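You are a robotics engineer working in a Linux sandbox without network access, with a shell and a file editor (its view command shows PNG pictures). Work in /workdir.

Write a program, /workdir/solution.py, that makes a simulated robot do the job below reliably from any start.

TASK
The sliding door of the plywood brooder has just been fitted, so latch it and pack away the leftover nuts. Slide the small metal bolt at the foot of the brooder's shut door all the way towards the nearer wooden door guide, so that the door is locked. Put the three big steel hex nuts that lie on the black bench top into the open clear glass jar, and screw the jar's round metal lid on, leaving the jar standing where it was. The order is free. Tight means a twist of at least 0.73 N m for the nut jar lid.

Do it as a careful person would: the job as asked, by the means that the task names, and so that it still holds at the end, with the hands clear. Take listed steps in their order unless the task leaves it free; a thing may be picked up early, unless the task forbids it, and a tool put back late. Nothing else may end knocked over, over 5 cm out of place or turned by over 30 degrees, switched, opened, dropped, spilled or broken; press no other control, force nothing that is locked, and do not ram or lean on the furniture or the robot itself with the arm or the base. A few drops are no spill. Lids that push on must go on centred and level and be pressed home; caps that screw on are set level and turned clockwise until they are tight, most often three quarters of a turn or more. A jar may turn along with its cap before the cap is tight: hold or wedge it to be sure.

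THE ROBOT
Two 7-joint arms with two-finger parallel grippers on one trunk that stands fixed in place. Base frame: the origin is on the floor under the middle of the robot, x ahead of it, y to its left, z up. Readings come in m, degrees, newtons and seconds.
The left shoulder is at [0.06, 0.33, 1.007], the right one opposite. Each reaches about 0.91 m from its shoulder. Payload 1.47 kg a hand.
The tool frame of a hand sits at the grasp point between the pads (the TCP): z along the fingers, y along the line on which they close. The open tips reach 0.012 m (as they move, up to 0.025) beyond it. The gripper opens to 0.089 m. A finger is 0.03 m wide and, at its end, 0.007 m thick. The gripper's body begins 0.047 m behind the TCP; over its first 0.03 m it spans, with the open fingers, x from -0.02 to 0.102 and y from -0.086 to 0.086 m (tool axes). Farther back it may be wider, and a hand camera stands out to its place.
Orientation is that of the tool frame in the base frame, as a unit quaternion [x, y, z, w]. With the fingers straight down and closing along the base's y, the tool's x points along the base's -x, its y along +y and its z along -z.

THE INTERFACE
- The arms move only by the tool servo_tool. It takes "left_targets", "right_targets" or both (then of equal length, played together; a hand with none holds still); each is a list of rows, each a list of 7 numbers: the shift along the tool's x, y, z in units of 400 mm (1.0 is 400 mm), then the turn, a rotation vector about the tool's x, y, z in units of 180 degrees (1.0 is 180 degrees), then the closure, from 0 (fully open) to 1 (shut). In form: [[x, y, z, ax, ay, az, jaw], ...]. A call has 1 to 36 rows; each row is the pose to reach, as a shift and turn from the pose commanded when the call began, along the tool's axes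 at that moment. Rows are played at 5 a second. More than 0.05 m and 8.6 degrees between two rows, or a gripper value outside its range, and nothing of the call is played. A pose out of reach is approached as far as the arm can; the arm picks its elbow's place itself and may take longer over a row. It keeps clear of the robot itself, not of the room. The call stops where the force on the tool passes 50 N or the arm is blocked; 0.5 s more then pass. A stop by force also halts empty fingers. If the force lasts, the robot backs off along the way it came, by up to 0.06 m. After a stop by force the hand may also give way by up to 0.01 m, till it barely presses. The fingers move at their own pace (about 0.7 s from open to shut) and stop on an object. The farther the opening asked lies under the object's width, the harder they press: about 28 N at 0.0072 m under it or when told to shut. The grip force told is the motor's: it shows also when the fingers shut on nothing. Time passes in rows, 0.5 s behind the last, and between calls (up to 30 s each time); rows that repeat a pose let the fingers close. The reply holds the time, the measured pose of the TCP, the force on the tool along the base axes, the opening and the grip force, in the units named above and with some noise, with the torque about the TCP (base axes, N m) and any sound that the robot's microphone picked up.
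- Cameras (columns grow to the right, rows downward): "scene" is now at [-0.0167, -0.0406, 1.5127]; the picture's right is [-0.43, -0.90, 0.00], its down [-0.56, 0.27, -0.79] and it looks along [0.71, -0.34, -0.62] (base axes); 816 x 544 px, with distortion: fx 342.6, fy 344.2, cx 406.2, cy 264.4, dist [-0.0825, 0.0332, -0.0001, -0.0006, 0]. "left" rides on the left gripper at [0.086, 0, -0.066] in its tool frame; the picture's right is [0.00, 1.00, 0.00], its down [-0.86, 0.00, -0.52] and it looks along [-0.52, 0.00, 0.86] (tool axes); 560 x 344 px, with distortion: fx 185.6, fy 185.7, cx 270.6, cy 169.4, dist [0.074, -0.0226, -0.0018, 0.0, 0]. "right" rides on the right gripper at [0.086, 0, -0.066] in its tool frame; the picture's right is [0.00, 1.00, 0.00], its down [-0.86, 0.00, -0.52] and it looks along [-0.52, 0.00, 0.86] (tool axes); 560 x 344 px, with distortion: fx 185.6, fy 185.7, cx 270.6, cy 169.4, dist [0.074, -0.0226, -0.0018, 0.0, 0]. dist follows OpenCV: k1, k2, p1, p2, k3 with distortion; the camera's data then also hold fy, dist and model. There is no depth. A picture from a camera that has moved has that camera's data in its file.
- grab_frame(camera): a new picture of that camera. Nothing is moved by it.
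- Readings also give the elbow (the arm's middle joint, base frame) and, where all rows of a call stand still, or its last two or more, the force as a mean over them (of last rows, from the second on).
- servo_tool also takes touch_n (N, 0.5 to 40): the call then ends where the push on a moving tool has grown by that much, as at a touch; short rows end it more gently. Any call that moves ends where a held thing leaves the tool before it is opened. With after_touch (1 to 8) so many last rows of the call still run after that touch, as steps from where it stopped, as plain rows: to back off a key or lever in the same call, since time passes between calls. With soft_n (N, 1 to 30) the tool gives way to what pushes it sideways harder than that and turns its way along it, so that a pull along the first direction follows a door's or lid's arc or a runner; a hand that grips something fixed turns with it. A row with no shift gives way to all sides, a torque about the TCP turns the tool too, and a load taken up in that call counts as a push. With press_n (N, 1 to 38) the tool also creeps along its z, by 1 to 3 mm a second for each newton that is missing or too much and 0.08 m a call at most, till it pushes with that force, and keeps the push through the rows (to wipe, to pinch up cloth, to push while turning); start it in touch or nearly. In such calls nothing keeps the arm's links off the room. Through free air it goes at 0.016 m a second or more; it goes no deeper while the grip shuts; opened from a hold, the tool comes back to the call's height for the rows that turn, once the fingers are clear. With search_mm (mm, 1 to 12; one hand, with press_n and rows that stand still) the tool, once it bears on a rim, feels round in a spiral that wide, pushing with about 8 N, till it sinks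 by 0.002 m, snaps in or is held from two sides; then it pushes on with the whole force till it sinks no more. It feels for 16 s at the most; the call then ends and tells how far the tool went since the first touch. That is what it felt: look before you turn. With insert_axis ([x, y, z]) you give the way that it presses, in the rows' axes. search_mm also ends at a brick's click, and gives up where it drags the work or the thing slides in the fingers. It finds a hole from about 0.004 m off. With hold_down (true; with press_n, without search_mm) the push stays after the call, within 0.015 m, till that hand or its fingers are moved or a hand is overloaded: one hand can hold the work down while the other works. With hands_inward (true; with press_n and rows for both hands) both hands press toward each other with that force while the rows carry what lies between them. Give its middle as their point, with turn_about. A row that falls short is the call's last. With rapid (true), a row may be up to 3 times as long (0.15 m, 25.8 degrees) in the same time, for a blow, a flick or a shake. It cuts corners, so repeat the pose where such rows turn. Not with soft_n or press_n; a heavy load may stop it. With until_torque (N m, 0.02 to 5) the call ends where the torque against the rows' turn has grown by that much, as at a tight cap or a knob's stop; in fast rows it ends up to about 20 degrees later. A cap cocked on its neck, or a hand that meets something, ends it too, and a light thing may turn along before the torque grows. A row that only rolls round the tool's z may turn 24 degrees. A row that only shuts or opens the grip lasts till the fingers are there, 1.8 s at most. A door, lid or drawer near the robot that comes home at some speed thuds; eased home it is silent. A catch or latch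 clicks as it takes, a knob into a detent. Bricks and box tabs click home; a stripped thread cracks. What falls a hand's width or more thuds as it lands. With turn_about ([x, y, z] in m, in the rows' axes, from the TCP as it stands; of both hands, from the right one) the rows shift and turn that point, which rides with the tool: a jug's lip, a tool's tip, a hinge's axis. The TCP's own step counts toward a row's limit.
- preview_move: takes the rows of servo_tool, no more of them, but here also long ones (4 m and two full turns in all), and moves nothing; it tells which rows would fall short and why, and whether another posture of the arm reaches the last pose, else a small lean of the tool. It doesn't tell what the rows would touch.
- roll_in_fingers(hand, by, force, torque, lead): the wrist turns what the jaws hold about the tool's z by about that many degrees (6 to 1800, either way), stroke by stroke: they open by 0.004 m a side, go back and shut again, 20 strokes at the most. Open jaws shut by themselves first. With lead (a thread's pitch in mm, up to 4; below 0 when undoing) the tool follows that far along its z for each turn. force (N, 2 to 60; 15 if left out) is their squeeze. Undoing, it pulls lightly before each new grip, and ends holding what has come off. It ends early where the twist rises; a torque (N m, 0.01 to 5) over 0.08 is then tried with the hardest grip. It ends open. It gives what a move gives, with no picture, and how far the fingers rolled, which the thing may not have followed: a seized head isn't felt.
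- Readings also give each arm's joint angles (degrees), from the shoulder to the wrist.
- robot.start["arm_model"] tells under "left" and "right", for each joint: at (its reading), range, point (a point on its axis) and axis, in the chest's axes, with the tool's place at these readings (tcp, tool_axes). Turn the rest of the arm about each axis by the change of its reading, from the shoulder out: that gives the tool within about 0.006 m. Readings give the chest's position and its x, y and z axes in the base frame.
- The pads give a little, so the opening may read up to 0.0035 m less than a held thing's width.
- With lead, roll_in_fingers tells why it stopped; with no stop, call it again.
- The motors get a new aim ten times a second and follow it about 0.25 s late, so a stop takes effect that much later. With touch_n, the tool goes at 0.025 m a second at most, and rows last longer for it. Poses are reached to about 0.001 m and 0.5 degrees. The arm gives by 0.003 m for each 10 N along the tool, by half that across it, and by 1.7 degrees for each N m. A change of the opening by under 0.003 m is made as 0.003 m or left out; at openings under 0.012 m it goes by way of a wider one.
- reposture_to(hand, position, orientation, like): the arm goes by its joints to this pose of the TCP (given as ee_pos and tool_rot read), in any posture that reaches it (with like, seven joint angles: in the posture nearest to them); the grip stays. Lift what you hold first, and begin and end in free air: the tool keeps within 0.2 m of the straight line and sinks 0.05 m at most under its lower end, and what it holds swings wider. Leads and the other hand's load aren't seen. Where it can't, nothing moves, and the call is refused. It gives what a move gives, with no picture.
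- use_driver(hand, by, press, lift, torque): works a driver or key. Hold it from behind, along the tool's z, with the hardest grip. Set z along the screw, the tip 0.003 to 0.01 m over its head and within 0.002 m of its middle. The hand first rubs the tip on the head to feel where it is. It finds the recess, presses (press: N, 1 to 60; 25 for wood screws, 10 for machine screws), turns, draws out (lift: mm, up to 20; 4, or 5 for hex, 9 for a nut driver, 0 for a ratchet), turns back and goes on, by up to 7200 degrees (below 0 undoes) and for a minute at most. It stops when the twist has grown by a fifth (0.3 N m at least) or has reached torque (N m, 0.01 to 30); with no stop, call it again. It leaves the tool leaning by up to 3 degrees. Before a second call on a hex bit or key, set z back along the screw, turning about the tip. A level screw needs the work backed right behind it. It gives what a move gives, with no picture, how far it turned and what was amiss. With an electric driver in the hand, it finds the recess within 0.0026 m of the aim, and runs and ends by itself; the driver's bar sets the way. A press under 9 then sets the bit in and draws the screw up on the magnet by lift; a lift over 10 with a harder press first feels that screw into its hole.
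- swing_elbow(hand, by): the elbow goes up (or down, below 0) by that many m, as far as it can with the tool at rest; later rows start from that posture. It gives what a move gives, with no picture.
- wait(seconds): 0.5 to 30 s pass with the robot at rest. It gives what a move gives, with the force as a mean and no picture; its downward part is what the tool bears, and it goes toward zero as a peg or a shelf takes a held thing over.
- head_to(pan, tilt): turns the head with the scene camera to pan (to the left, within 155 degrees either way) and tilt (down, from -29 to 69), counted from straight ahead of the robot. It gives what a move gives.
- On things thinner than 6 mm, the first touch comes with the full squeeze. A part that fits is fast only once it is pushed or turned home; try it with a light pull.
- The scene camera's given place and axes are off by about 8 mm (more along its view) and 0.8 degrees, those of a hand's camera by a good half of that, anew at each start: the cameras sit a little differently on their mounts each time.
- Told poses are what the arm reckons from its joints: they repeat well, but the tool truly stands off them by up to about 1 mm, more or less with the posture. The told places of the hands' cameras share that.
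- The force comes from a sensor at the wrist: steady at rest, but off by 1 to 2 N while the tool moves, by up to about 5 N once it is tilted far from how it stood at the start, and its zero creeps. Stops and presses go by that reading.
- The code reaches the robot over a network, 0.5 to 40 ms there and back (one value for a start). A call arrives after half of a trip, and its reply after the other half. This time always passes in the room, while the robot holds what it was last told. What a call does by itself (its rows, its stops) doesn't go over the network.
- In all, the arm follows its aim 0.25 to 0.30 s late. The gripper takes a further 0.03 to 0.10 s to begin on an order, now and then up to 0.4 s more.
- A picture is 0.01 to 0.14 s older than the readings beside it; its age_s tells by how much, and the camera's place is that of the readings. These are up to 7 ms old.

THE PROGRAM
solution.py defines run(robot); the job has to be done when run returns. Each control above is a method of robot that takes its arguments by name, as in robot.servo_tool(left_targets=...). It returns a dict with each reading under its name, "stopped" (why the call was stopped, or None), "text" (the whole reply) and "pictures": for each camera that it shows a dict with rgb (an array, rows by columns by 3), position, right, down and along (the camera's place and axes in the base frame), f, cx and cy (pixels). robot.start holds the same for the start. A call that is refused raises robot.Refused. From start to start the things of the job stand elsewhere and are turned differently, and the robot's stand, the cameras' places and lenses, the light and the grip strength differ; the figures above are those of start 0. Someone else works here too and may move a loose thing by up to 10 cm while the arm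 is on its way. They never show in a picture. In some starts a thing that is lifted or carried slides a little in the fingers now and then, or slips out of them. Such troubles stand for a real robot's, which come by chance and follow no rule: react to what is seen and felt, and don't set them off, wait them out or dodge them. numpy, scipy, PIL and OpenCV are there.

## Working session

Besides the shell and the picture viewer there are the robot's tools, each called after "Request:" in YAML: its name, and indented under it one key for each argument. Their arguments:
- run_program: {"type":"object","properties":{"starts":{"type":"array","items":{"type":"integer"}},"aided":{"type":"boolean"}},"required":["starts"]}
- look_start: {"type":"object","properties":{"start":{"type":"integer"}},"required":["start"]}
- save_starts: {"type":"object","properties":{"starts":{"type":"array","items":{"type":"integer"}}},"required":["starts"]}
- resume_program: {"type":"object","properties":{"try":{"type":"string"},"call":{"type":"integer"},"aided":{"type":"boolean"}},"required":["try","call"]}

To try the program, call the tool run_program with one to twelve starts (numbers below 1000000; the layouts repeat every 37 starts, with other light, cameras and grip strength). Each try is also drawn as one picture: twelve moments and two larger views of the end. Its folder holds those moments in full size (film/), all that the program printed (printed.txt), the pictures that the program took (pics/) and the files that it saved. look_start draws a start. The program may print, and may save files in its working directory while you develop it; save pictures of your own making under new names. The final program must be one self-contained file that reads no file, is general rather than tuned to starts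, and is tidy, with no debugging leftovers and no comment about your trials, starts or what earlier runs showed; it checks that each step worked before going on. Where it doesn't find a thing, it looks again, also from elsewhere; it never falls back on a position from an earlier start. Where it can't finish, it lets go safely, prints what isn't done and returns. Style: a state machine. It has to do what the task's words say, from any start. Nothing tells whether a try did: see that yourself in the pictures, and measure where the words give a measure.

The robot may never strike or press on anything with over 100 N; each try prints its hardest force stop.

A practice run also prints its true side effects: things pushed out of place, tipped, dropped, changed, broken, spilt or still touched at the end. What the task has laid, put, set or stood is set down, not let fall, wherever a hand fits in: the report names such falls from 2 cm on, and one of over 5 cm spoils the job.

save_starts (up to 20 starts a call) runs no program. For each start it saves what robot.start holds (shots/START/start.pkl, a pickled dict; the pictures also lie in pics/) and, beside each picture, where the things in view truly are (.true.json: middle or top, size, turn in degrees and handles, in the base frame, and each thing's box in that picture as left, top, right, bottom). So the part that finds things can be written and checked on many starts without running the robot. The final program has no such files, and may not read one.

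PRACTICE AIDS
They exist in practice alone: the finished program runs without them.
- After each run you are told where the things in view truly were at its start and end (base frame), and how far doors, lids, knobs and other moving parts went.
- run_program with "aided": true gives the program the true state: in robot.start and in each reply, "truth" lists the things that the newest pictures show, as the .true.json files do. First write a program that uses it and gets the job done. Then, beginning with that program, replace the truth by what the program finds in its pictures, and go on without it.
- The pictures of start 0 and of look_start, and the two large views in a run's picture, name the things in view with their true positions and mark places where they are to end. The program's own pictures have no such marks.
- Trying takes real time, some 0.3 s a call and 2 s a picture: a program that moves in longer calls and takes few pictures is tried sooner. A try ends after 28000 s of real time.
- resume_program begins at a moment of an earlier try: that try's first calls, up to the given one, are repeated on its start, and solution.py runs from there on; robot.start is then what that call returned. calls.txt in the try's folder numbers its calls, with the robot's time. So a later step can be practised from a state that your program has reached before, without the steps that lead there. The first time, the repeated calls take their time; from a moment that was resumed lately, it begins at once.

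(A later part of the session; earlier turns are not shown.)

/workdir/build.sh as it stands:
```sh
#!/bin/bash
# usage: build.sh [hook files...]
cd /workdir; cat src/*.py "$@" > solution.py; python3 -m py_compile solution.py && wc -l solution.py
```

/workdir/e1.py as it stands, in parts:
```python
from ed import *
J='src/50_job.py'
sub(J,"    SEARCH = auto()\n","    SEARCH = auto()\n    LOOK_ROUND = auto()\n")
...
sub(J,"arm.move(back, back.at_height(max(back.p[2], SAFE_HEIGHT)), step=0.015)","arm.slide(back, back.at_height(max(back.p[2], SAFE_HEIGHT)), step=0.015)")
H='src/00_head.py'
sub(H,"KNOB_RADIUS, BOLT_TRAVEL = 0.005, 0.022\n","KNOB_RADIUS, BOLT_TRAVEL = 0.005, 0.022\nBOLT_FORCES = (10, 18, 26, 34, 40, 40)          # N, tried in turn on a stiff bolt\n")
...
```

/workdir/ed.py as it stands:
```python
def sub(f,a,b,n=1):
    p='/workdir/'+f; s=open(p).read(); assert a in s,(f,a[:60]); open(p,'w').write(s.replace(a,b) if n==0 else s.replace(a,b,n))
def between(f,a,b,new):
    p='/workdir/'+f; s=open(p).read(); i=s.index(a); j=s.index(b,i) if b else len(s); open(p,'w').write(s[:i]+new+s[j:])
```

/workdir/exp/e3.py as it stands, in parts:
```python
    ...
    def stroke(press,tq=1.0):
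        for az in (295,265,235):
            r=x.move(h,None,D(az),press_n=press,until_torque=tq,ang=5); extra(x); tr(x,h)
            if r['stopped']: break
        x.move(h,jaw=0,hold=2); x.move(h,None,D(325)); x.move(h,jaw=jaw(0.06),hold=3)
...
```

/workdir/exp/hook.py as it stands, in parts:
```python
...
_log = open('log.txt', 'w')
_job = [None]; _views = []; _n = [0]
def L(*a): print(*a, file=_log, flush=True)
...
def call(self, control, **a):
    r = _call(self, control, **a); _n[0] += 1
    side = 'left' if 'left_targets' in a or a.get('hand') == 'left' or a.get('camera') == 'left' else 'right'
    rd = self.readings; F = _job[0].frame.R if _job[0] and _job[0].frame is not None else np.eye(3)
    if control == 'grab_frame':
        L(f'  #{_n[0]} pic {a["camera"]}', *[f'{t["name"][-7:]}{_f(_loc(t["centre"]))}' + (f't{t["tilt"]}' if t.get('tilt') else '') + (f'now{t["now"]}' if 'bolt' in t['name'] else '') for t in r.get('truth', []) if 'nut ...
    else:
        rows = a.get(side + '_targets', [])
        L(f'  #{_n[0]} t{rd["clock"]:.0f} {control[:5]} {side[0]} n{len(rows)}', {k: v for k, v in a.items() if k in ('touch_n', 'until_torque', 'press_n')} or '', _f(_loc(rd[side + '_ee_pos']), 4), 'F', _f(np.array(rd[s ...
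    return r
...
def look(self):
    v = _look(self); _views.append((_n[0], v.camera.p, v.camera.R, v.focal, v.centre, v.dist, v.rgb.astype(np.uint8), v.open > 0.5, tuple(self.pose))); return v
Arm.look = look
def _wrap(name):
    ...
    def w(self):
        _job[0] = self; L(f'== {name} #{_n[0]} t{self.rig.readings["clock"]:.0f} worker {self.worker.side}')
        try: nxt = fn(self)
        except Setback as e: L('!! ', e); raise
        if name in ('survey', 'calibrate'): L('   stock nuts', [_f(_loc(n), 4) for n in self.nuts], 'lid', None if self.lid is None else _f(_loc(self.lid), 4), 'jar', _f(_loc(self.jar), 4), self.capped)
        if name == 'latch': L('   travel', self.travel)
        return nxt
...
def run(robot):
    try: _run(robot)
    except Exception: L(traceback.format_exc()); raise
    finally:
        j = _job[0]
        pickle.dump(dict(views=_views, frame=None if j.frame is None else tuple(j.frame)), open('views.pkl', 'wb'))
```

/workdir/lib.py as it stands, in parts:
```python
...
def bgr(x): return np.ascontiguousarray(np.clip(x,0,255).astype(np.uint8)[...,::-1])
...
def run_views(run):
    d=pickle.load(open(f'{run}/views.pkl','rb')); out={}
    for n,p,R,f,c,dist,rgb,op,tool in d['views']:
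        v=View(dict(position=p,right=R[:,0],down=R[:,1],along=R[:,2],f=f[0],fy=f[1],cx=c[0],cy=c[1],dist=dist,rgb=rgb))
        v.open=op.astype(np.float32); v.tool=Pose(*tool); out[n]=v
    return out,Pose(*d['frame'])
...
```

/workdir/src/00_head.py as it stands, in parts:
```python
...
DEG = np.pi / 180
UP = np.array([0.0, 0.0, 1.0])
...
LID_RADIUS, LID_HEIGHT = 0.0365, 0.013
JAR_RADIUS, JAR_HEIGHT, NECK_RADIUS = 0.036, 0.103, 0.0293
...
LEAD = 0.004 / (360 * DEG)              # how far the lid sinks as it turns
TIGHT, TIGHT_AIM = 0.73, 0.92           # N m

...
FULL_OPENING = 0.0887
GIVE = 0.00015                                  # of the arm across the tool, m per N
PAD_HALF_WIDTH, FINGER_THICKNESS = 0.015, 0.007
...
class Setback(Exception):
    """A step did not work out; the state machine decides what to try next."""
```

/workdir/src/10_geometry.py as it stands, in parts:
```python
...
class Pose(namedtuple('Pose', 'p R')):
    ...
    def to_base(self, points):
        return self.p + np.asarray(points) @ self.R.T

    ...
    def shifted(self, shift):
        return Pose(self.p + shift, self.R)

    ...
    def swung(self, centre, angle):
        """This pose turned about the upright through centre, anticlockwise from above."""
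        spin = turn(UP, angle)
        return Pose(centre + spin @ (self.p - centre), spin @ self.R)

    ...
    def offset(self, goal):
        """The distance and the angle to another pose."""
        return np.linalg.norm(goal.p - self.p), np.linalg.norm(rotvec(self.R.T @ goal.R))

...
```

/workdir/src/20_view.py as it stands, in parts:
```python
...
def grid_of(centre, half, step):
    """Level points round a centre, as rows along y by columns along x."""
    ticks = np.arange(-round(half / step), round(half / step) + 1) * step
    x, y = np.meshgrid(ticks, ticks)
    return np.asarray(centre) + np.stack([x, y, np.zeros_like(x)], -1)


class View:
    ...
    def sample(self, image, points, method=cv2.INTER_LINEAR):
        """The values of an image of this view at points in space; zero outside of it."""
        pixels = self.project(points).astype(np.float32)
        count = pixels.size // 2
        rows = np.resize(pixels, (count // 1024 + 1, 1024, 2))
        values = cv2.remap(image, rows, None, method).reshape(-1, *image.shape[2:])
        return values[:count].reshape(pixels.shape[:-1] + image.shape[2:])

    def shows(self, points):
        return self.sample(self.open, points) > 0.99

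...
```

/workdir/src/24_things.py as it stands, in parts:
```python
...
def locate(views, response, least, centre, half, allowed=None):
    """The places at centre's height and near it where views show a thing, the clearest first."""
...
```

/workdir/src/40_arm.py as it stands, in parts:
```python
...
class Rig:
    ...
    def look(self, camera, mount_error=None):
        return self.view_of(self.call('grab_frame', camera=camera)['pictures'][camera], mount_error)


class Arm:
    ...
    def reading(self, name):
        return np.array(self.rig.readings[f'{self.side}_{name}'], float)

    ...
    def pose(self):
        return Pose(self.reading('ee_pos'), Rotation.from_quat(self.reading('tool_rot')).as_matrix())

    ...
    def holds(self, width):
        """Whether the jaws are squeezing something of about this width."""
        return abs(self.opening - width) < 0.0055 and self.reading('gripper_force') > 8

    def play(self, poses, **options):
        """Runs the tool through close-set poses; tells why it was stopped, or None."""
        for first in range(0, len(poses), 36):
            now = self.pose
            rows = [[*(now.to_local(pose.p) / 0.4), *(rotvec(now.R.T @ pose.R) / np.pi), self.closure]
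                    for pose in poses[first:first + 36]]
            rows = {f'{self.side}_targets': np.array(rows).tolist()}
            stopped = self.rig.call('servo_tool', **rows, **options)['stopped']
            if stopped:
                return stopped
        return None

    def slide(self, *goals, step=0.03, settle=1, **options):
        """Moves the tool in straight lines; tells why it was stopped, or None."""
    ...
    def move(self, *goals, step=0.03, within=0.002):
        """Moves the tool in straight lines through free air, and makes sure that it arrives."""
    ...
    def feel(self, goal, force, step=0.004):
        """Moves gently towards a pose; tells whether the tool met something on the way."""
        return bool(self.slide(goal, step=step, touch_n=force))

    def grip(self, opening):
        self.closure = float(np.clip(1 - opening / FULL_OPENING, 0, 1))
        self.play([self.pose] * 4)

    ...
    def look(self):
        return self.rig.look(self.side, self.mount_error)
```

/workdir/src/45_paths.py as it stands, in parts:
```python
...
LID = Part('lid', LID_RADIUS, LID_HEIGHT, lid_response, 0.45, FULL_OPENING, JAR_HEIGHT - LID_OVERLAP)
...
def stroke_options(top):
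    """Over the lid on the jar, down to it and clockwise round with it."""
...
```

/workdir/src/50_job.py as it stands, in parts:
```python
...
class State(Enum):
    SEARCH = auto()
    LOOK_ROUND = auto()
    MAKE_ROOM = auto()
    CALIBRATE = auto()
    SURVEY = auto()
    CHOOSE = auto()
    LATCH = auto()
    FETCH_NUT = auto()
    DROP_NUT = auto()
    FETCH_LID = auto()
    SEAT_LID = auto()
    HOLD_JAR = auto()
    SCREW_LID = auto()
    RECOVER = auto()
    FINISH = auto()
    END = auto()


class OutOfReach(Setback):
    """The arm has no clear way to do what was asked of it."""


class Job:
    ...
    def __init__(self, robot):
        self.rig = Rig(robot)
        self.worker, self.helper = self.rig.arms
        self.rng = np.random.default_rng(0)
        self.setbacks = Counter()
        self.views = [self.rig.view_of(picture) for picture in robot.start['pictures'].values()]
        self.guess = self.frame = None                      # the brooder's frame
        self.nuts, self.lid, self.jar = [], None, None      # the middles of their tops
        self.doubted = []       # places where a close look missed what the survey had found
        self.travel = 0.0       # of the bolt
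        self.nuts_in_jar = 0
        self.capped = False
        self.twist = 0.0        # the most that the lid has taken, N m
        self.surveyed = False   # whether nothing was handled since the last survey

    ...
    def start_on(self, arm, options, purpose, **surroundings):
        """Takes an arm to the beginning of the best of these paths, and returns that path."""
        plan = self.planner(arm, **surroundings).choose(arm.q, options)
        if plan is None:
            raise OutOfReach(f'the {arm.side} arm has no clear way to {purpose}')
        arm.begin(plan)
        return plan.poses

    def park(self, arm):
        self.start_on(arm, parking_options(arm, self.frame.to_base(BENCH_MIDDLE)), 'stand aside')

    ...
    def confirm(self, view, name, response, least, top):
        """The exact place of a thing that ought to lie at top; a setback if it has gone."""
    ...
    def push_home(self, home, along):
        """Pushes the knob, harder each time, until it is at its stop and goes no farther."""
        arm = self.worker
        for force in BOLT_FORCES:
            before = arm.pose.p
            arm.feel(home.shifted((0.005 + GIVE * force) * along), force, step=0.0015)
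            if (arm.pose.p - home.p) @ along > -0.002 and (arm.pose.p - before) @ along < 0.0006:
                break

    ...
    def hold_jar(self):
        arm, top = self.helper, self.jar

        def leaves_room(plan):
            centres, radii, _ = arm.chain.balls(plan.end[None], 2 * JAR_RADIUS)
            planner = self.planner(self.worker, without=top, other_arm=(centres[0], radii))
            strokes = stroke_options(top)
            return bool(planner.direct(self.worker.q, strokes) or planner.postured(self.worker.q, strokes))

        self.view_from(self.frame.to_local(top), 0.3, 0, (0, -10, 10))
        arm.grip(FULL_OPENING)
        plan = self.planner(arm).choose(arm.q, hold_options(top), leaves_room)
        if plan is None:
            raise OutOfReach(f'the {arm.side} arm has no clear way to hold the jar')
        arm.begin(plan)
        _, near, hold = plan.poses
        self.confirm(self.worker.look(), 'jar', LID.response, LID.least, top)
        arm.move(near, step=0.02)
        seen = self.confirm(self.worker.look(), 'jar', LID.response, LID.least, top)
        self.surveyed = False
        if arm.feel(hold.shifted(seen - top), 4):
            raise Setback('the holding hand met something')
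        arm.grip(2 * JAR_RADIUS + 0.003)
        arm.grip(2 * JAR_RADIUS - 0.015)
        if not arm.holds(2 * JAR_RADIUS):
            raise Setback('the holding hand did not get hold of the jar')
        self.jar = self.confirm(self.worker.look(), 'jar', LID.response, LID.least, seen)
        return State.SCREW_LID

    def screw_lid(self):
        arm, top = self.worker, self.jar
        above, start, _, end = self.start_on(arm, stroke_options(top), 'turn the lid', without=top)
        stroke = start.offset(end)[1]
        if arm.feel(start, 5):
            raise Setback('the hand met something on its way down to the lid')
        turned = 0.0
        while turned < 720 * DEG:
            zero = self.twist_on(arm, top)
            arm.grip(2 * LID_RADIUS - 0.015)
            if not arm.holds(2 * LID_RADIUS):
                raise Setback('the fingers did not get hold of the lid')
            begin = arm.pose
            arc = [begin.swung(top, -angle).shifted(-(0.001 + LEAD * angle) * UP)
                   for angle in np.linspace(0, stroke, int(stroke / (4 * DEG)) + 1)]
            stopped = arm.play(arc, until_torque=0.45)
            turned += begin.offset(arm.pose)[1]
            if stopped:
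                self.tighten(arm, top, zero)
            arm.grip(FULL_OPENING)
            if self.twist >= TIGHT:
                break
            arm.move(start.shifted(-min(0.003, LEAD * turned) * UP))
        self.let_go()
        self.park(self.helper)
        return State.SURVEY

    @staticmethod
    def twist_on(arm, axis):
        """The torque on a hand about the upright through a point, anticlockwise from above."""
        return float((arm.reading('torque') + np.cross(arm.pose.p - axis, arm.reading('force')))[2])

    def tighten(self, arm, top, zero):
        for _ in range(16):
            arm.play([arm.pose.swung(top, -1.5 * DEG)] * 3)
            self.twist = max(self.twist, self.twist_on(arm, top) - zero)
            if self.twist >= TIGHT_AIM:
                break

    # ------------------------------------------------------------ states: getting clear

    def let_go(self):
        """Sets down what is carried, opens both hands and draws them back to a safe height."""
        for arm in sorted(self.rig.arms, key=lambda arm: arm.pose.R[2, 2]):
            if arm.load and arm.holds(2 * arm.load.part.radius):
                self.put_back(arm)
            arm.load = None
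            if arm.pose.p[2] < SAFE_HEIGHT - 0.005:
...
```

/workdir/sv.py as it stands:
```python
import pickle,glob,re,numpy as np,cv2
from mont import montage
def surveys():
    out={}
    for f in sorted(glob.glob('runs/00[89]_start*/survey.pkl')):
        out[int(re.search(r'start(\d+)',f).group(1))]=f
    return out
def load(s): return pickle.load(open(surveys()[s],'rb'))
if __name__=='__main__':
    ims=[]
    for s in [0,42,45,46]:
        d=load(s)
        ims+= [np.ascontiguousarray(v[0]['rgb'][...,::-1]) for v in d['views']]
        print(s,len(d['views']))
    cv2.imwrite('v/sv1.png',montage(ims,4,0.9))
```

```bash
cd /workdir && cat > t15.py <<'EOF'
from lib import *
V,F=run_views('runs/013_start14')
print(list(V))
ks=[k for k in V if 100<k<=119]
top=F.to_base([-0.0015,0.2305,0.99])
ims=[]
for k in ks:
    v=V[k]; pts=grid_of(top,0.07,0.0005)
    im=bgr(v.sample(v.rgb,pts,cv2.INTER_CUBIC)); m=v.shows(pts)
    e=cv2.morphologyEx(m.astype(np.uint8),cv2.MORPH_GRADIENT,np.ones((2,2)))>0; im[e]=(0,255,0)
    r=locate([v],lid_response,-1,top,0.012)
    cv2.putText(im,f'{k} {r[0][1]:.2f}',(3,14),0,0.5,(0,0,255),1); ims.append(im)
while len(ims)%4: ims.append(ims[0]*0)
cv2.imwrite('v/a15.png',np.vstack([np.hstack(ims[i:i+4]) for i in range(0,len(ims),4)]))
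EOF
python3 t15.py
```

```text
[3, 5, 7, 9, 12, 23, 25, 27, 30, 38, 41, 47, 54, 60, 67, 73, 79, 85, 87, 90, 96, 104, 106, 108, 110, 113, 115, 119, 126, 128, 130, 132, 136, 138, 142, 176, 178, 180]<string>:478: RuntimeWarning: invalid value encountered in divide
```

View /workdir/v/a15.png

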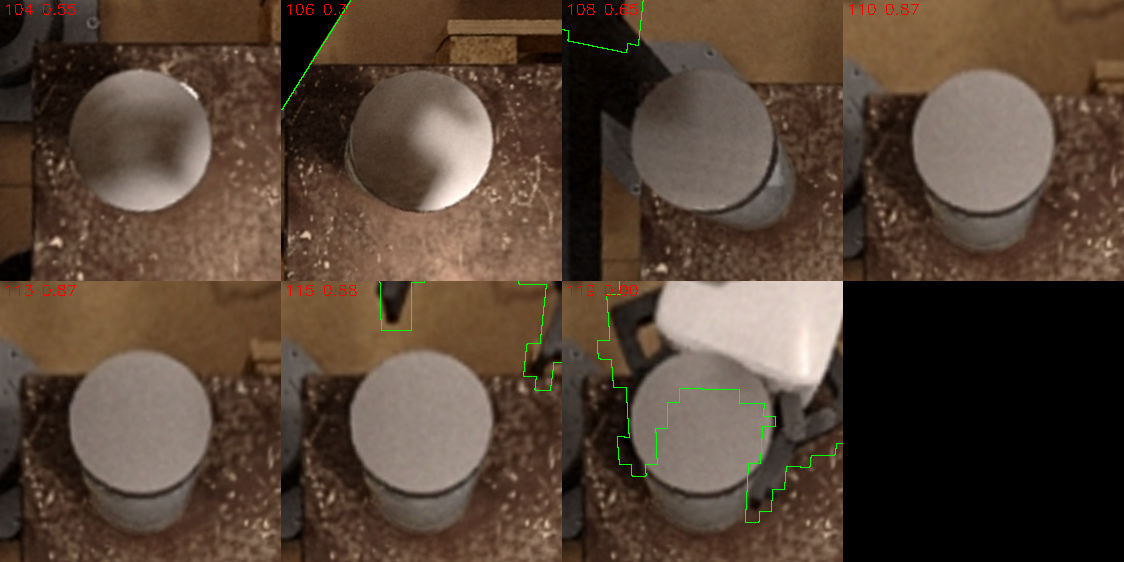

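```bash
cd /workdir && cat > e2.py <<'EOF'
from ed import *
J='src/50_job.py'
sub(J,"    SCREW_LID = auto()\n","    SCREW_LID = auto()\n    TIGHTEN_LID = auto()\n    RELEASE_JAR = auto()\n")
sub(J,"""            arm.feel(home.shifted((0.005 + GIVE * force) * along), force, step=0.0015)
""","""            goal = home.shifted((0.006 + GIVE * force) * along)
            if not arm.feel(goal, force, step=0.002):
                arm.slide(arm.pose.shifted(arm.pose.p - goal.p))        # takes the load off
""")
sub(J,"""        self.jar = self.confirm(self.worker.look(), 'jar', LID.response, LID.least, seen)
""","""        across = arm.pose.R[:, 1]
        self.jar = seen + (arm.pose.p - seen) @ across * across       # the jaws have centred it
""")
sub(J,"""        self.twist = 0.0 ""","""        self.stroke = None      # where the hand takes hold of the lid, and how far it can turn
        self.turned = 0.0       # how far the lid has been screwed on
        self.twist = 0.0 """)
between(J,"    def screw_lid","    # ------------------------------------------------------------ states: getting clear",'''    def screw_lid(self):
        arm, top = self.worker, self.jar
        _, start, _, end = self.start_on(arm, stroke_options(top), 'turn the lid', without=top)
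        self.stroke = Stroke(start, start.offset(end)[1])
        if arm.feel(start, 5):
            raise Setback('the hand met something on its way down to the lid')
        for _ in range(round(540 * DEG / self.stroke.angle)):
            self.take_new_hold()
            begin = arm.pose
            arc = [begin.swung(top, -angle).shifted(-(0.001 + LEAD * angle) * UP)
                   for angle in np.arange(0, self.stroke.angle + DEG, 4 * DEG)]
            seated = arm.play(arc, until_torque=SEATED)
            self.turned += begin.offset(arm.pose)[1]
            if seated:
                return State.TIGHTEN_LID
        raise Setback('the lid turns without coming to its seat')

    def take_new_hold(self):
        """Grips the lid at the beginning of a stroke; returns the twist that the free hand reads."""
        arm = self.worker
        arm.grip(FULL_OPENING)
        arm.move(self.stroke.start.shifted(-min(0.003, LEAD * self.turned) * UP))
        zero = arm.twist_about(self.jar)
        arm.grip(2 * LID_RADIUS - 0.015)
        if not (arm.holds(2 * LID_RADIUS) and self.helper.holds(2 * JAR_RADIUS)):
            raise Setback('the hands do not have hold of the lid and the jar')
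        return zero

    def tighten_lid(self):
        """Twists slowly while measuring; where the fingers slip first, brisk twists carry further."""
        arm = self.worker
        zero = self.take_new_hold()
        for _ in range(20):
            arm.play([arm.pose.swung(self.jar, -1.5 * DEG)] * 3)
            self.twist = max(self.twist, arm.twist_about(self.jar) - zero)
            if self.twist >= TIGHT_AIM:
                return State.RELEASE_JAR
        for _ in range(3):
            zero = self.take_new_hold()
            arm.play([arm.pose.swung(self.jar, -angle * DEG) for angle in (24, 48, 48)], rapid=True)
            self.twist = max(self.twist, arm.twist_about(self.jar) - zero)
        if self.twist < TIGHT:
            raise Setback(f'the fingers slip at a twist of {self.twist:.2f} N m')
        return State.RELEASE_JAR

    def release_jar(self):
        self.let_go()
        self.park(self.helper)
        return State.SURVEY

''')
sub(J,"class OutOfReach(Setback):","Stroke = namedtuple('Stroke', 'start angle')\n\n\nclass OutOfReach(Setback):")
H='src/00_head.py'
sub(H,"GIVE = 0.00015 ","GIVE = 0.0007  ")
sub(H,"TIGHT, TIGHT_AIM = 0.73, 0.92           # N m","SEATED, TIGHT, TIGHT_AIM = 0.35, 0.73, 0.95     # twists on the lid, N m")
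A='src/40_arm.py'
sub(A,"    def play(self",'''    def twist_about(self, axis):
        """The torque on the hand about the upright through a point, anticlockwise from above."""
        return float((self.reading('torque') + np.cross(self.pose.p - axis, self.reading('force')))[2])

    def play(self''')
K='exp/hook.py'
sub(K,"v.open > 0.5, tuple(self.pose))); return v","v.open > 0.5, tuple(self.pose))); _truths[_n[0]] = (_state[0], self.rig.readings.get('truth'), self.opening); return v")
sub(K,"_job = [None];","_job = [None]; _truths = {}; _state = [None];")
sub(K,"_job[0] = self; L(","_job[0] = self; _state[0] = name; L(")
sub(K,"dict(views=_views,","dict(truths=_truths, views=_views,")
sub(K,"(f't{t[\"tilt\"]}' if t.get('tilt') else '')","(f't{t[\"tilt\"]}' if t.get('tilt') else '') + (f'y{t[\"yaw\"]:.0f}' if 'jar' in t['name'] else '')")
EOF
python3 e2.py && ./build.sh exp/hook.py
```

```text
1498 solution.py
```

Request:
run_program:
  starts: [101,102,103,104,105,106,107,108,109,110,111,112]
  aided: true

```text
start 101: the program ran to its end; ended at 286 s after 141 calls; force stops 0; side effects: none; picture: runs/020_start101/film.png
truly, at the start (base frame, m): brooder door bolt middle [0.634, -0.246, 0.916], slid to 0.022 (shut 0.0, open 0.022); m-sixteen hex nut middle [0.588, -0.09, 0.886], turned -135.0 degrees; nut jar middle [0.468, -0.083, 0.931], turned -135.0 degrees; m-sixteen hex nut middle [0.645, -0.034, 0.886], turned -135.0 degrees; m-sixteen hex nut middle [0.503, -0.189, 0.886], turned -135.0 degrees; brooder door middle [0.697, -0.211, 1.038], slid to -0.0 (shut 0.0, open 0.25); nut jar lid middle [0.567, 0.016, 0.886], turned -135.0 degrees
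truly, at the end (base frame, m): brooder door bolt middle [0.618, -0.261, 0.916], slid to -0.0 (shut 0.0, open 0.022); m-sixteen hex nut middle [0.484, -0.082, 0.903], turned -132.0 degrees; nut jar middle [0.468, -0.083, 0.931], turned -136.0 degrees; m-sixteen hex nut middle [0.453, -0.082, 0.89], turned -41.0 degrees; m-sixteen hex nut middle [0.483, -0.086, 0.89], turned -131.0 degrees; nut jar lid middle [0.468, -0.083, 0.981], turned -33.0 degrees; brooder door middle [0.696, -0.211, 1.038], slid to -0.0 (shut 0.0, open 0.25); vice jaw middle [0.592, 0.197, 0.821], slid to 0.096 (shut 0.0, open 0.1)
truly, parts that move: brooder door bolt slides from 0 (shut) to 22 (open) mm: 22 at the start, -0 to 22 on the way, -0 at the end; brooder door slides from 0 (shut) to 250 (open) mm: -0 at the start, -0 to -0 on the way, -0 at the end; vice jaw slides from 0 (shut) to 100 (open) mm: 96 at the start, 96 to 96 on the way, 96 at the end; vice handle turns from 0 (shut) to 4500 (open) degrees: 4320 at the start, 4320 to 4320 on the way, 4320 at the end
Done: door latched, nuts in the jar, lid tightened to 0.98 N m.

start 102: the program ran to its end; ended at 314 s after 160 calls; force stops 0; side effects: none; picture: runs/020_start102/film.png
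truly, at the start (base frame, m): brooder door bolt middle [0.673, -0.203, 0.916], slid to 0.022 (shut 0.0, open 0.022); m-sixteen hex nut middle [0.627, -0.047, 0.886], turned -135.0 degrees; nut jar middle [0.507, -0.04, 0.931], turned -135.0 degrees; m-sixteen hex nut middle [0.684, 0.009, 0.886], turned -135.0 degrees; m-sixteen hex nut middle [0.542, -0.146, 0.886], turned -135.0 degrees; brooder door middle [0.735, -0.168, 1.038], slid to -0.0 (shut 0.0, open 0.25)
truly, at the end (base frame, m): brooder door bolt middle [0.657, -0.218, 0.916], slid to -0.0 (shut 0.0, open 0.022); m-sixteen hex nut middle [0.507, -0.042, 0.916], turned -135.0 degrees; nut jar middle [0.507, -0.041, 0.931], turned -135.0 degrees; m-sixteen hex nut middle [0.507, -0.047, 0.903], turned -151.0 degrees; m-sixteen hex nut middle [0.506, -0.041, 0.89], turned -136.0 degrees; nut jar lid middle [0.507, -0.041, 0.981], turned -44.0 degrees; brooder door middle [0.735, -0.168, 1.038], slid to -0.0 (shut 0.0, open 0.25); vice jaw middle [0.557, 0.232, 0.821], slid to 0.096 (shut 0.0, open 0.1)
truly, parts that move: brooder door bolt slides from 0 (shut) to 22 (open) mm: 22 at the start, -0 to 22 on the way, -0 at the end; brooder door slides from 0 (shut) to 250 (open) mm: -0 at the start, -0 to -0 on the way, -0 at the end; vice jaw slides from 0 (shut) to 100 (open) mm: 96 at the start, 96 to 96 on the way, 96 at the end; vice handle turns from 0 (shut) to 4500 (open) degrees: 4320 at the start, 4320 to 4320 on the way, 4320 at the end
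Done: door latched, nuts in the jar, lid tightened to 0.83 N m.

start 103: the program ran to its end; ended at 343 s after 176 calls; force stops 0; side effects: none; picture: runs/020_start103/film.png
truly, at the start (base frame, m): brooder door bolt middle [0.707, -0.173, 0.916], slid to 0.022 (shut 0.0, open 0.022); m-sixteen hex nut middle [0.661, -0.018, 0.886], turned -135.0 degrees; nut jar middle [0.541, -0.011, 0.931], turned -135.0 degrees; m-sixteen hex nut middle [0.718, 0.039, 0.886], turned -135.0 degrees; m-sixteen hex nut middle [0.576, -0.117, 0.886], turned -135.0 degrees
truly, at the end (base frame, m): brooder door bolt middle [0.691, -0.189, 0.916], slid to -0.0 (shut 0.0, open 0.022); m-sixteen hex nut middle [0.543, -0.027, 0.899], turned -153.0 degrees; nut jar middle [0.541, -0.009, 0.931], turned -146.0 degrees; m-sixteen hex nut middle [0.526, -0.009, 0.896], turned -126.0 degrees; m-sixteen hex nut middle [0.555, 0.001, 0.89], turned -130.0 degrees; nut jar lid middle [0.541, -0.009, 0.981], turned -44.0 degrees; brooder door middle [0.769, -0.138, 1.038], slid to -0.0 (shut 0.0, open 0.25); vice jaw middle [0.592, 0.197, 0.821], slid to 0.096 (shut 0.0, open 0.1); vice handle middle [0.576, 0.214, 0.747], turned to 4320.0 degrees (shut 0.0, open 4500.0)
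truly, parts that move: brooder door bolt slides from 0 (shut) to 22 (open) mm: 22 at the start, -0 to 22 on the way, -0 at the end; brooder door slides from 0 (shut) to 250 (open) mm: -0 at the start, -0 to -0 on the way, -0 at the end; vice jaw slides from 0 (shut) to 100 (open) mm: 96 at the start, 96 to 96 on the way, 96 at the end; vice handle turns from 0 (shut) to 4500 (open) degrees: 4320 at the start, 4320 to 4320 on the way, 4320 at the end
FETCH_NUT: the left hand was stopped in row 8 (left hand): the held thing left the tool; the commanded pose is now the measured one
Done: door latched, nuts in the jar, lid tightened to 0.99 N m.

start 104: the program ran to its end; ended at 297 s after 144 calls; force stops 0; side effects: none; picture: runs/020_start104/film.png
truly, at the start (base frame, m): brooder door bolt middle [0.725, -0.326, 0.916], slid to 0.022 (shut 0.0, open 0.022); m-sixteen hex nut middle [0.68, -0.17, 0.886], turned -135.0 degrees; nut jar middle [0.559, -0.163, 0.931], turned -135.0 degrees; m-sixteen hex nut middle [0.736, -0.114, 0.886], turned -135.0 degrees; m-sixteen hex nut middle [0.595, -0.269, 0.886], turned -135.0 degrees
truly, at the end (base frame, m): brooder door bolt middle [0.71, -0.341, 0.916], slid to 0.0 (shut 0.0, open 0.022); m-sixteen hex nut middle [0.551, -0.157, 0.903], turned -134.0 degrees; nut jar middle [0.559, -0.163, 0.931], turned -136.0 degrees; m-sixteen hex nut middle [0.545, -0.164, 0.916], turned -131.0 degrees; m-sixteen hex nut middle [0.552, -0.159, 0.89], turned -135.0 degrees; nut jar lid middle [0.559, -0.163, 0.981], turned -33.0 degrees; brooder door middle [0.788, -0.291, 1.038], slid to -0.0 (shut 0.0, open 0.25); vice jaw middle [0.592, 0.126, 0.821], slid to 0.096 (shut 0.0, open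 0.1)
truly, parts that move: brooder door bolt slides from 0 (shut) to 22 (open) mm: 22 at the start, -0 to 22 on the way, 0 at the end; brooder door slides from 0 (shut) to 250 (open) mm: -0 at the start, -0 to -0 on the way, -0 at the end; vice jaw slides from 0 (shut) to 100 (open) mm: 96 at the start, 96 to 96 on the way, 96 at the end; vice handle turns from 0 (shut) to 4500 (open) degrees: 4320 at the start, 4320 to 4320 on the way, 4320 at the end
Done: door latched, nuts in the jar, lid tightened to 0.97 N m.

start 105: the program ran to its end; ended at 456 s after 239 calls; force stops 0; side effects: none; picture: runs/020_start105/film.png
truly, at the start (base frame, m): brooder door bolt middle [0.752, -0.128, 0.916], slid to 0.022 (shut 0.0, open 0.022); m-sixteen hex nut middle [0.706, 0.028, 0.886], turned -135.0 degrees; nut jar middle [0.586, 0.035, 0.931], turned -135.0 degrees; m-sixteen hex nut middle [0.763, 0.084, 0.886], turned -135.0 degrees; m-sixteen hex nut middle [0.622, -0.071, 0.886], turned -135.0 degrees
truly, at the end (base frame, m): brooder door bolt middle [0.736, -0.143, 0.916], slid to -0.0 (shut 0.0, open 0.022); m-sixteen hex nut middle [0.599, 0.033, 0.896], turned 136.0 degrees; nut jar middle [0.584, 0.033, 0.931], turned -148.0 degrees; m-sixteen hex nut middle [0.569, 0.025, 0.903], turned -163.0 degrees; m-sixteen hex nut middle [0.568, 0.037, 0.89], turned -151.0 degrees; nut jar lid middle [0.584, 0.033, 0.981], turned -48.0 degrees; brooder door middle [0.815, -0.093, 1.038], slid to -0.0 (shut 0.0, open 0.25); vice jaw middle [0.592, 0.197, 0.821], slid to 0.096 (shut 0.0, open 0.1); vice handle middle [0.576, 0.214, 0.747], turned to 4320.0 degrees (shut 0.0, open 4500.0)
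truly, parts that move: brooder door bolt slides from 0 (shut) to 22 (open) mm: 22 at the start, -0 to 22 on the way, -0 at the end; vice jaw slides from 0 (shut) to 100 (open) mm: 96 at the start, 96 to 96 on the way, 96 at the end; brooder door slides from 0 (shut) to 250 (open) mm: -0 at the start, -0 to -0 on the way, -0 at the end; vice handle turns from 0 (shut) to 4500 (open) degrees: 4320 at the start, 4320 to 4320 on the way, 4320 at the end
FETCH_NUT: the left hand was stopped in row 6 (left hand): the held thing left the tool; the commanded pose is now the measured one
FETCH_NUT: the left hand was stopped in row 4 (left hand): the held thing left the tool; the commanded pose is now the measured one
FETCH_NUT: the left hand was stopped in row 6 (left hand): the held thing left the tool; the commanded pose is now the measured one
Done: door latched, nuts in the jar, lid tightened to 0.92 N m.

start 106: the program ran to its end; ended at 364 s after 186 calls; force stops 0; side effects: none; picture: runs/020_start106/film.png
truly, at the start (base frame, m): brooder door bolt middle [0.681, -0.199, 0.916], slid to 0.022 (shut 0.0, open 0.022); m-sixteen hex nut middle [0.635, -0.044, 0.886], turned -135.0 degrees; nut jar middle [0.515, -0.037, 0.931], turned -135.0 degrees; m-sixteen hex nut middle [0.692, 0.013, 0.886], turned -135.0 degrees; m-sixteen hex nut middle [0.55, -0.143, 0.886], turned -135.0 degrees; nut jar lid middle [0.614, 0.062, 0.886], turned -135.0 degrees
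truly, at the end (base frame, m): brooder door bolt middle [0.665, -0.215, 0.916], slid to 0.0 (shut 0.0, open 0.022); m-sixteen hex nut middle [0.53, -0.05, 0.9], turned -125.0 degrees; nut jar middle [0.513, -0.038, 0.931], turned -135.0 degrees; m-sixteen hex nut middle [0.509, -0.038, 0.89], turned -134.0 degrees; m-sixteen hex nut middle [0.499, -0.043, 0.903], turned -148.0 degrees; nut jar lid middle [0.513, -0.038, 0.981], turned -41.0 degrees; brooder door middle [0.743, -0.164, 1.038], slid to -0.0 (shut 0.0, open 0.25); vice jaw middle [0.557, 0.162, 0.821], slid to 0.096 (shut 0.0, open 0.1); vice handle middle [0.54, 0.178, 0.747], turned to 4320.0 degrees (shut 0.0, open 4500.0)
truly, parts that move: brooder door bolt slides from 0 (shut) to 22 (open) mm: 22 at the start, -0 to 22 on the way, 0 at the end; brooder door slides from 0 (shut) to 250 (open) mm: -0 at the start, -0 to -0 on the way, -0 at the end; vice jaw slides from 0 (shut) to 100 (open) mm: 96 at the start, 96 to 96 on the way, 96 at the end; vice handle turns from 0 (shut) to 4500 (open) degrees: 4320 at the start, 4320 to 4320 on the way, 4320 at the end
FETCH_NUT: the right hand was stopped in row 9 (right hand): the held thing left the tool; the commanded pose is now the measured one
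Done: door latched, nuts in the jar, lid tightened to 0.90 N m.

start 107: the program ran to its end; ended at 335 s after 166 calls; force stops 0; side effects: none; picture: runs/020_start107/film.png
truly, at the start (base frame, m): brooder door bolt middle [0.685, -0.215, 0.916], slid to 0.022 (shut 0.0, open 0.022); m-sixteen hex nut middle [0.639, -0.059, 0.886], turned -135.0 degrees; nut jar middle [0.519, -0.052, 0.931], turned -135.0 degrees; m-sixteen hex nut middle [0.696, -0.003, 0.886], turned -135.0 degrees; m-sixteen hex nut middle [0.554, -0.158, 0.886], turned -135.0 degrees
truly, at the end (base frame, m): brooder door bolt middle [0.669, -0.23, 0.916], slid to 0.0 (shut 0.0, open 0.022); m-sixteen hex nut middle [0.507, -0.036, 0.9], turned -153.0 degrees; nut jar middle [0.518, -0.053, 0.931], turned -136.0 degrees; m-sixteen hex nut middle [0.511, -0.048, 0.9], turned -153.0 degrees; m-sixteen hex nut middle [0.525, -0.069, 0.89], turned -134.0 degrees; nut jar lid middle [0.518, -0.053, 0.981], turned -38.0 degrees; brooder door middle [0.747, -0.18, 1.038], slid to -0.0 (shut 0.0, open 0.25); vice jaw middle [0.627, 0.162, 0.821], slid to 0.096 (shut 0.0, open 0.1); vice handle middle [0.611, 0.178, 0.747], turned to 4320.0 degrees (shut 0.0, open 4500.0)
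truly, parts that move: brooder door bolt slides from 0 (shut) to 22 (open) mm: 22 at the start, -0 to 22 on the way, 0 at the end; brooder door slides from 0 (shut) to 250 (open) mm: -0 at the start, -0 to -0 on the way, -0 at the end; vice jaw slides from 0 (shut) to 100 (open) mm: 96 at the start, 96 to 96 on the way, 96 at the end; vice handle turns from 0 (shut) to 4500 (open) degrees: 4320 at the start, 4320 to 4320 on the way, 4320 at the end
FETCH_NUT: the right hand was stopped in row 5 (right hand): the held thing left the tool; the commanded pose is now the measured one
Done: door latched, nuts in the jar, lid tightened to 0.96 N m.

start 108: the program ran to its end; ended at 336 s after 178 calls; force stops 0; side effects: none; picture: runs/020_start108/film.png
truly, at the start (base frame, m): brooder door bolt middle [0.332, -0.74, 0.916], slid to 0.022 (shut 0.0, open 0.022); m-sixteen hex nut middle [0.41, -0.598, 0.886], turned 180.0 degrees; nut jar middle [0.33, -0.508, 0.931], turned 180.0 degrees; m-sixteen hex nut middle [0.49, -0.598, 0.886], turned 180.0 degrees; m-sixteen hex nut middle [0.28, -0.608, 0.886], turned 180.0 degrees; brooder door middle [0.401, -0.76, 1.038], slid to -0.0 (shut 0.0, open 0.25); wire mesh cover middle [0.387, -0.973, 1.201], turned 180.0 degrees
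truly, at the end (base frame, m): brooder door bolt middle [0.31, -0.74, 0.916], slid to 0.0003 (shut 0.0, open 0.022); m-sixteen hex nut middle [0.342, -0.518, 0.899], turned -173.0 degrees; nut jar middle [0.329, -0.509, 0.931], turned 179.0 degrees; m-sixteen hex nut middle [0.314, -0.503, 0.903], turned -180.0 degrees; m-sixteen hex nut middle [0.323, -0.505, 0.89], turned -180.0 degrees; nut jar lid middle [0.329, -0.509, 0.981], turned -79.0 degrees; brooder door middle [0.401, -0.76, 1.038], slid to -0.0 (shut 0.0, open 0.25); vice jaw middle [0.558, -0.33, 0.821], slid to 0.096 (shut 0.0, open 0.1)
truly, parts that move: brooder door bolt slides from 0 (shut) to 22 (open) mm: 22 at the start, -0 to 22 on the way, 0.3 at the end; brooder door slides from 0 (shut) to 250 (open) mm: -0 at the start, -0 to -0 on the way, -0 at the end; vice jaw slides from 0 (shut) to 100 (open) mm: 96 at the start, 96 to 96 on the way, 96 at the end; vice handle turns from 0 (shut) to 4500 (open) degrees: 4320 at the start, 4320 to 4320 on the way, 4320 at the end
SEARCH: the brooder is not clearly seen
SEARCH: the brooder is not clearly seen
SEARCH: the brooder is not clearly seen
Done: door latched, nuts in the jar, lid tightened to 0.99 N m.

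start 109: the program ran to its end; ended at 289 s after 140 calls; force stops 0; side effects: none; picture: runs/020_start109/film.png
truly, at the start (base frame, m): brooder door bolt middle [0.67, -0.21, 0.916], slid to 0.022 (shut 0.0, open 0.022); m-sixteen hex nut middle [0.624, -0.054, 0.886], turned -135.0 degrees; nut jar middle [0.504, -0.047, 0.931], turned -135.0 degrees; m-sixteen hex nut middle [0.681, 0.002, 0.886], turned -135.0 degrees; m-sixteen hex nut middle [0.54, -0.153, 0.886], turned -135.0 degrees
truly, at the end (base frame, m): brooder door bolt middle [0.654, -0.225, 0.916], slid to 0.0 (shut 0.0, open 0.022); m-sixteen hex nut middle [0.5, -0.053, 0.903], turned -129.0 degrees; nut jar middle [0.503, -0.046, 0.931], turned -136.0 degrees; m-sixteen hex nut middle [0.493, -0.028, 0.9], turned -150.0 degrees; m-sixteen hex nut middle [0.505, -0.051, 0.89], turned -132.0 degrees; nut jar lid middle [0.503, -0.046, 0.981], turned -34.0 degrees; brooder door middle [0.733, -0.175, 1.038], slid to -0.0 (shut 0.0, open 0.25); vice jaw middle [0.557, 0.162, 0.821], slid to 0.096 (shut 0.0, open 0.1); vice handle middle [0.54, 0.178, 0.747], turned to 4320.0 degrees (shut 0.0, open 4500.0)
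truly, parts that move: brooder door bolt slides from 0 (shut) to 22 (open) mm: 22 at the start, -0 to 22 on the way, 0 at the end; brooder door slides from 0 (shut) to 250 (open) mm: -0 at the start, -0 to -0 on the way, -0 at the end; vice jaw slides from 0 (shut) to 100 (open) mm: 96 at the start, 96 to 96 on the way, 96 at the end; vice handle turns from 0 (shut) to 4500 (open) degrees: 4320 at the start, 4320 to 4320 on the way, 4320 at the end
Done: door latched, nuts in the jar, lid tightened to 0.98 N m.

start 110: the program ran to its end; ended at 298 s after 147 calls; force stops 0; side effects: none; picture: runs/020_start110/film.png
truly, at the start (base frame, m): brooder door bolt middle [0.67, -0.21, 0.916], slid to 0.022 (shut 0.0, open 0.022); m-sixteen hex nut middle [0.624, -0.054, 0.886], turned -135.0 degrees; nut jar middle [0.504, -0.047, 0.931], turned -135.0 degrees; m-sixteen hex nut middle [0.681, 0.002, 0.886], turned -135.0 degrees; m-sixteen hex nut middle [0.54, -0.153, 0.886], turned -135.0 degrees; brooder door middle [0.733, -0.175, 1.038], slid to -0.0 (shut 0.0, open 0.25)
truly, at the end (base frame, m): brooder door bolt middle [0.654, -0.225, 0.916], slid to 0.0 (shut 0.0, open 0.022); m-sixteen hex nut middle [0.516, -0.055, 0.904], turned -120.0 degrees; nut jar middle [0.504, -0.045, 0.931], turned -136.0 degrees; m-sixteen hex nut middle [0.498, -0.031, 0.896], turned -119.0 degrees; m-sixteen hex nut middle [0.501, -0.062, 0.89], turned -145.0 degrees; nut jar lid middle [0.504, -0.045, 0.981], turned -34.0 degrees; brooder door middle [0.733, -0.175, 1.038], slid to -0.0 (shut 0.0, open 0.25); vice jaw middle [0.557, 0.162, 0.821], slid to 0.096 (shut 0.0, open 0.1); vice handle middle [0.54, 0.178, 0.747], turned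 to 4320.0 degrees (shut 0.0, open 4500.0)
truly, parts that move: brooder door bolt slides from 0 (shut) to 22 (open) mm: 22 at the start, -0 to 22 on the way, 0 at the end; brooder door slides from 0 (shut) to 250 (open) mm: -0 at the start, -0 to -0 on the way, -0 at the end; vice jaw slides from 0 (shut) to 100 (open) mm: 96 at the start, 96 to 96 on the way, 96 at the end; vice handle turns from 0 (shut) to 4500 (open) degrees: 4320 at the start, 4320 to 4320 on the way, 4320 at the end
Done: door latched, nuts in the jar, lid tightened to 1.01 N m.

start 111: the program ran to its end; ended at 317 s after 155 calls; force stops 0; side effects: none; picture: runs/020_start111/film.png
truly, at the start (base frame, m): brooder door bolt middle [0.656, -0.257, 0.916], slid to 0.022 (shut 0.0, open 0.022); m-sixteen hex nut middle [0.61, -0.101, 0.886], turned -135.0 degrees; nut jar middle [0.49, -0.094, 0.931], turned -135.0 degrees; m-sixteen hex nut middle [0.667, -0.044, 0.886], turned -135.0 degrees; m-sixteen hex nut middle [0.525, -0.2, 0.886], turned -135.0 degrees; brooder door middle [0.718, -0.222, 1.038], slid to -0.0 (shut 0.0, open 0.25)
truly, at the end (base frame, m): brooder door bolt middle [0.64, -0.272, 0.916], slid to 0.0 (shut 0.0, open 0.022); m-sixteen hex nut middle [0.488, -0.076, 0.899], turned -145.0 degrees; nut jar middle [0.488, -0.093, 0.931], turned -136.0 degrees; m-sixteen hex nut middle [0.478, -0.105, 0.89], turned -68.0 degrees; m-sixteen hex nut middle [0.505, -0.091, 0.89], turned -128.0 degrees; nut jar lid middle [0.488, -0.093, 0.981], turned -34.0 degrees; brooder door middle [0.718, -0.222, 1.038], slid to -0.0 (shut 0.0, open 0.25); vice jaw middle [0.521, 0.197, 0.821], slid to 0.096 (shut 0.0, open 0.1)
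truly, parts that move: brooder door bolt slides from 0 (shut) to 22 (open) mm: 22 at the start, -0 to 22 on the way, 0 at the end; brooder door slides from 0 (shut) to 250 (open) mm: -0 at the start, -0 to -0 on the way, -0 at the end; vice jaw slides from 0 (shut) to 100 (open) mm: 96 at the start, 96 to 96 on the way, 96 at the end; vice handle turns from 0 (shut) to 4500 (open) degrees: 4320 at the start, 4320 to 4320 on the way, 4320 at the end
Done: door latched, nuts in the jar, lid tightened to 0.98 N m.

start 112: the program ran to its end; ended at 288 s after 141 calls; force stops 0; side effects: none; picture: runs/020_start112/film.png
truly, at the start (base frame, m): brooder door bolt middle [0.666, -0.143, 0.916], slid to 0.022 (shut 0.0, open 0.022); m-sixteen hex nut middle [0.621, 0.013, 0.886], turned -135.0 degrees; nut jar middle [0.501, 0.02, 0.931], turned -135.0 degrees; m-sixteen hex nut middle [0.677, 0.069, 0.886], turned -135.0 degrees; m-sixteen hex nut middle [0.536, -0.086, 0.886], turned -135.0 degrees
truly, at the end (base frame, m): brooder door bolt middle [0.651, -0.158, 0.916], slid to -0.0 (shut 0.0, open 0.022); m-sixteen hex nut middle [0.498, 0.008, 0.9], turned 16.0 degrees; nut jar middle [0.502, 0.023, 0.931], turned -134.0 degrees; m-sixteen hex nut middle [0.518, 0.031, 0.9], turned -59.0 degrees; m-sixteen hex nut middle [0.487, 0.028, 0.89], turned -130.0 degrees; nut jar lid middle [0.502, 0.023, 0.981], turned -34.0 degrees; brooder door middle [0.729, -0.108, 1.038], slid to -0.0 (shut 0.0, open 0.25); vice jaw middle [0.521, 0.197, 0.821], slid to 0.096 (shut 0.0, open 0.1); vice handle middle [0.505, 0.213, 0.747], turned to 4320.0 degrees (shut 0.0, open 4500.0)
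truly, parts that move: brooder door bolt slides from 0 (shut) to 22 (open) mm: 22 at the start, -0 to 22 on the way, -0 at the end; brooder door slides from 0 (shut) to 250 (open) mm: -0 at the start, -0 to -0 on the way, -0 at the end; vice jaw slides from 0 (shut) to 100 (open) mm: 96 at the start, 96 to 96 on the way, 96 at the end; vice handle turns from 0 (shut) to 4500 (open) degrees: 4320 at the start, 4320 to 4320 on the way, 4320 at the end
Done: door latched, nuts in the jar, lid tightened to 1.01 N m.
```

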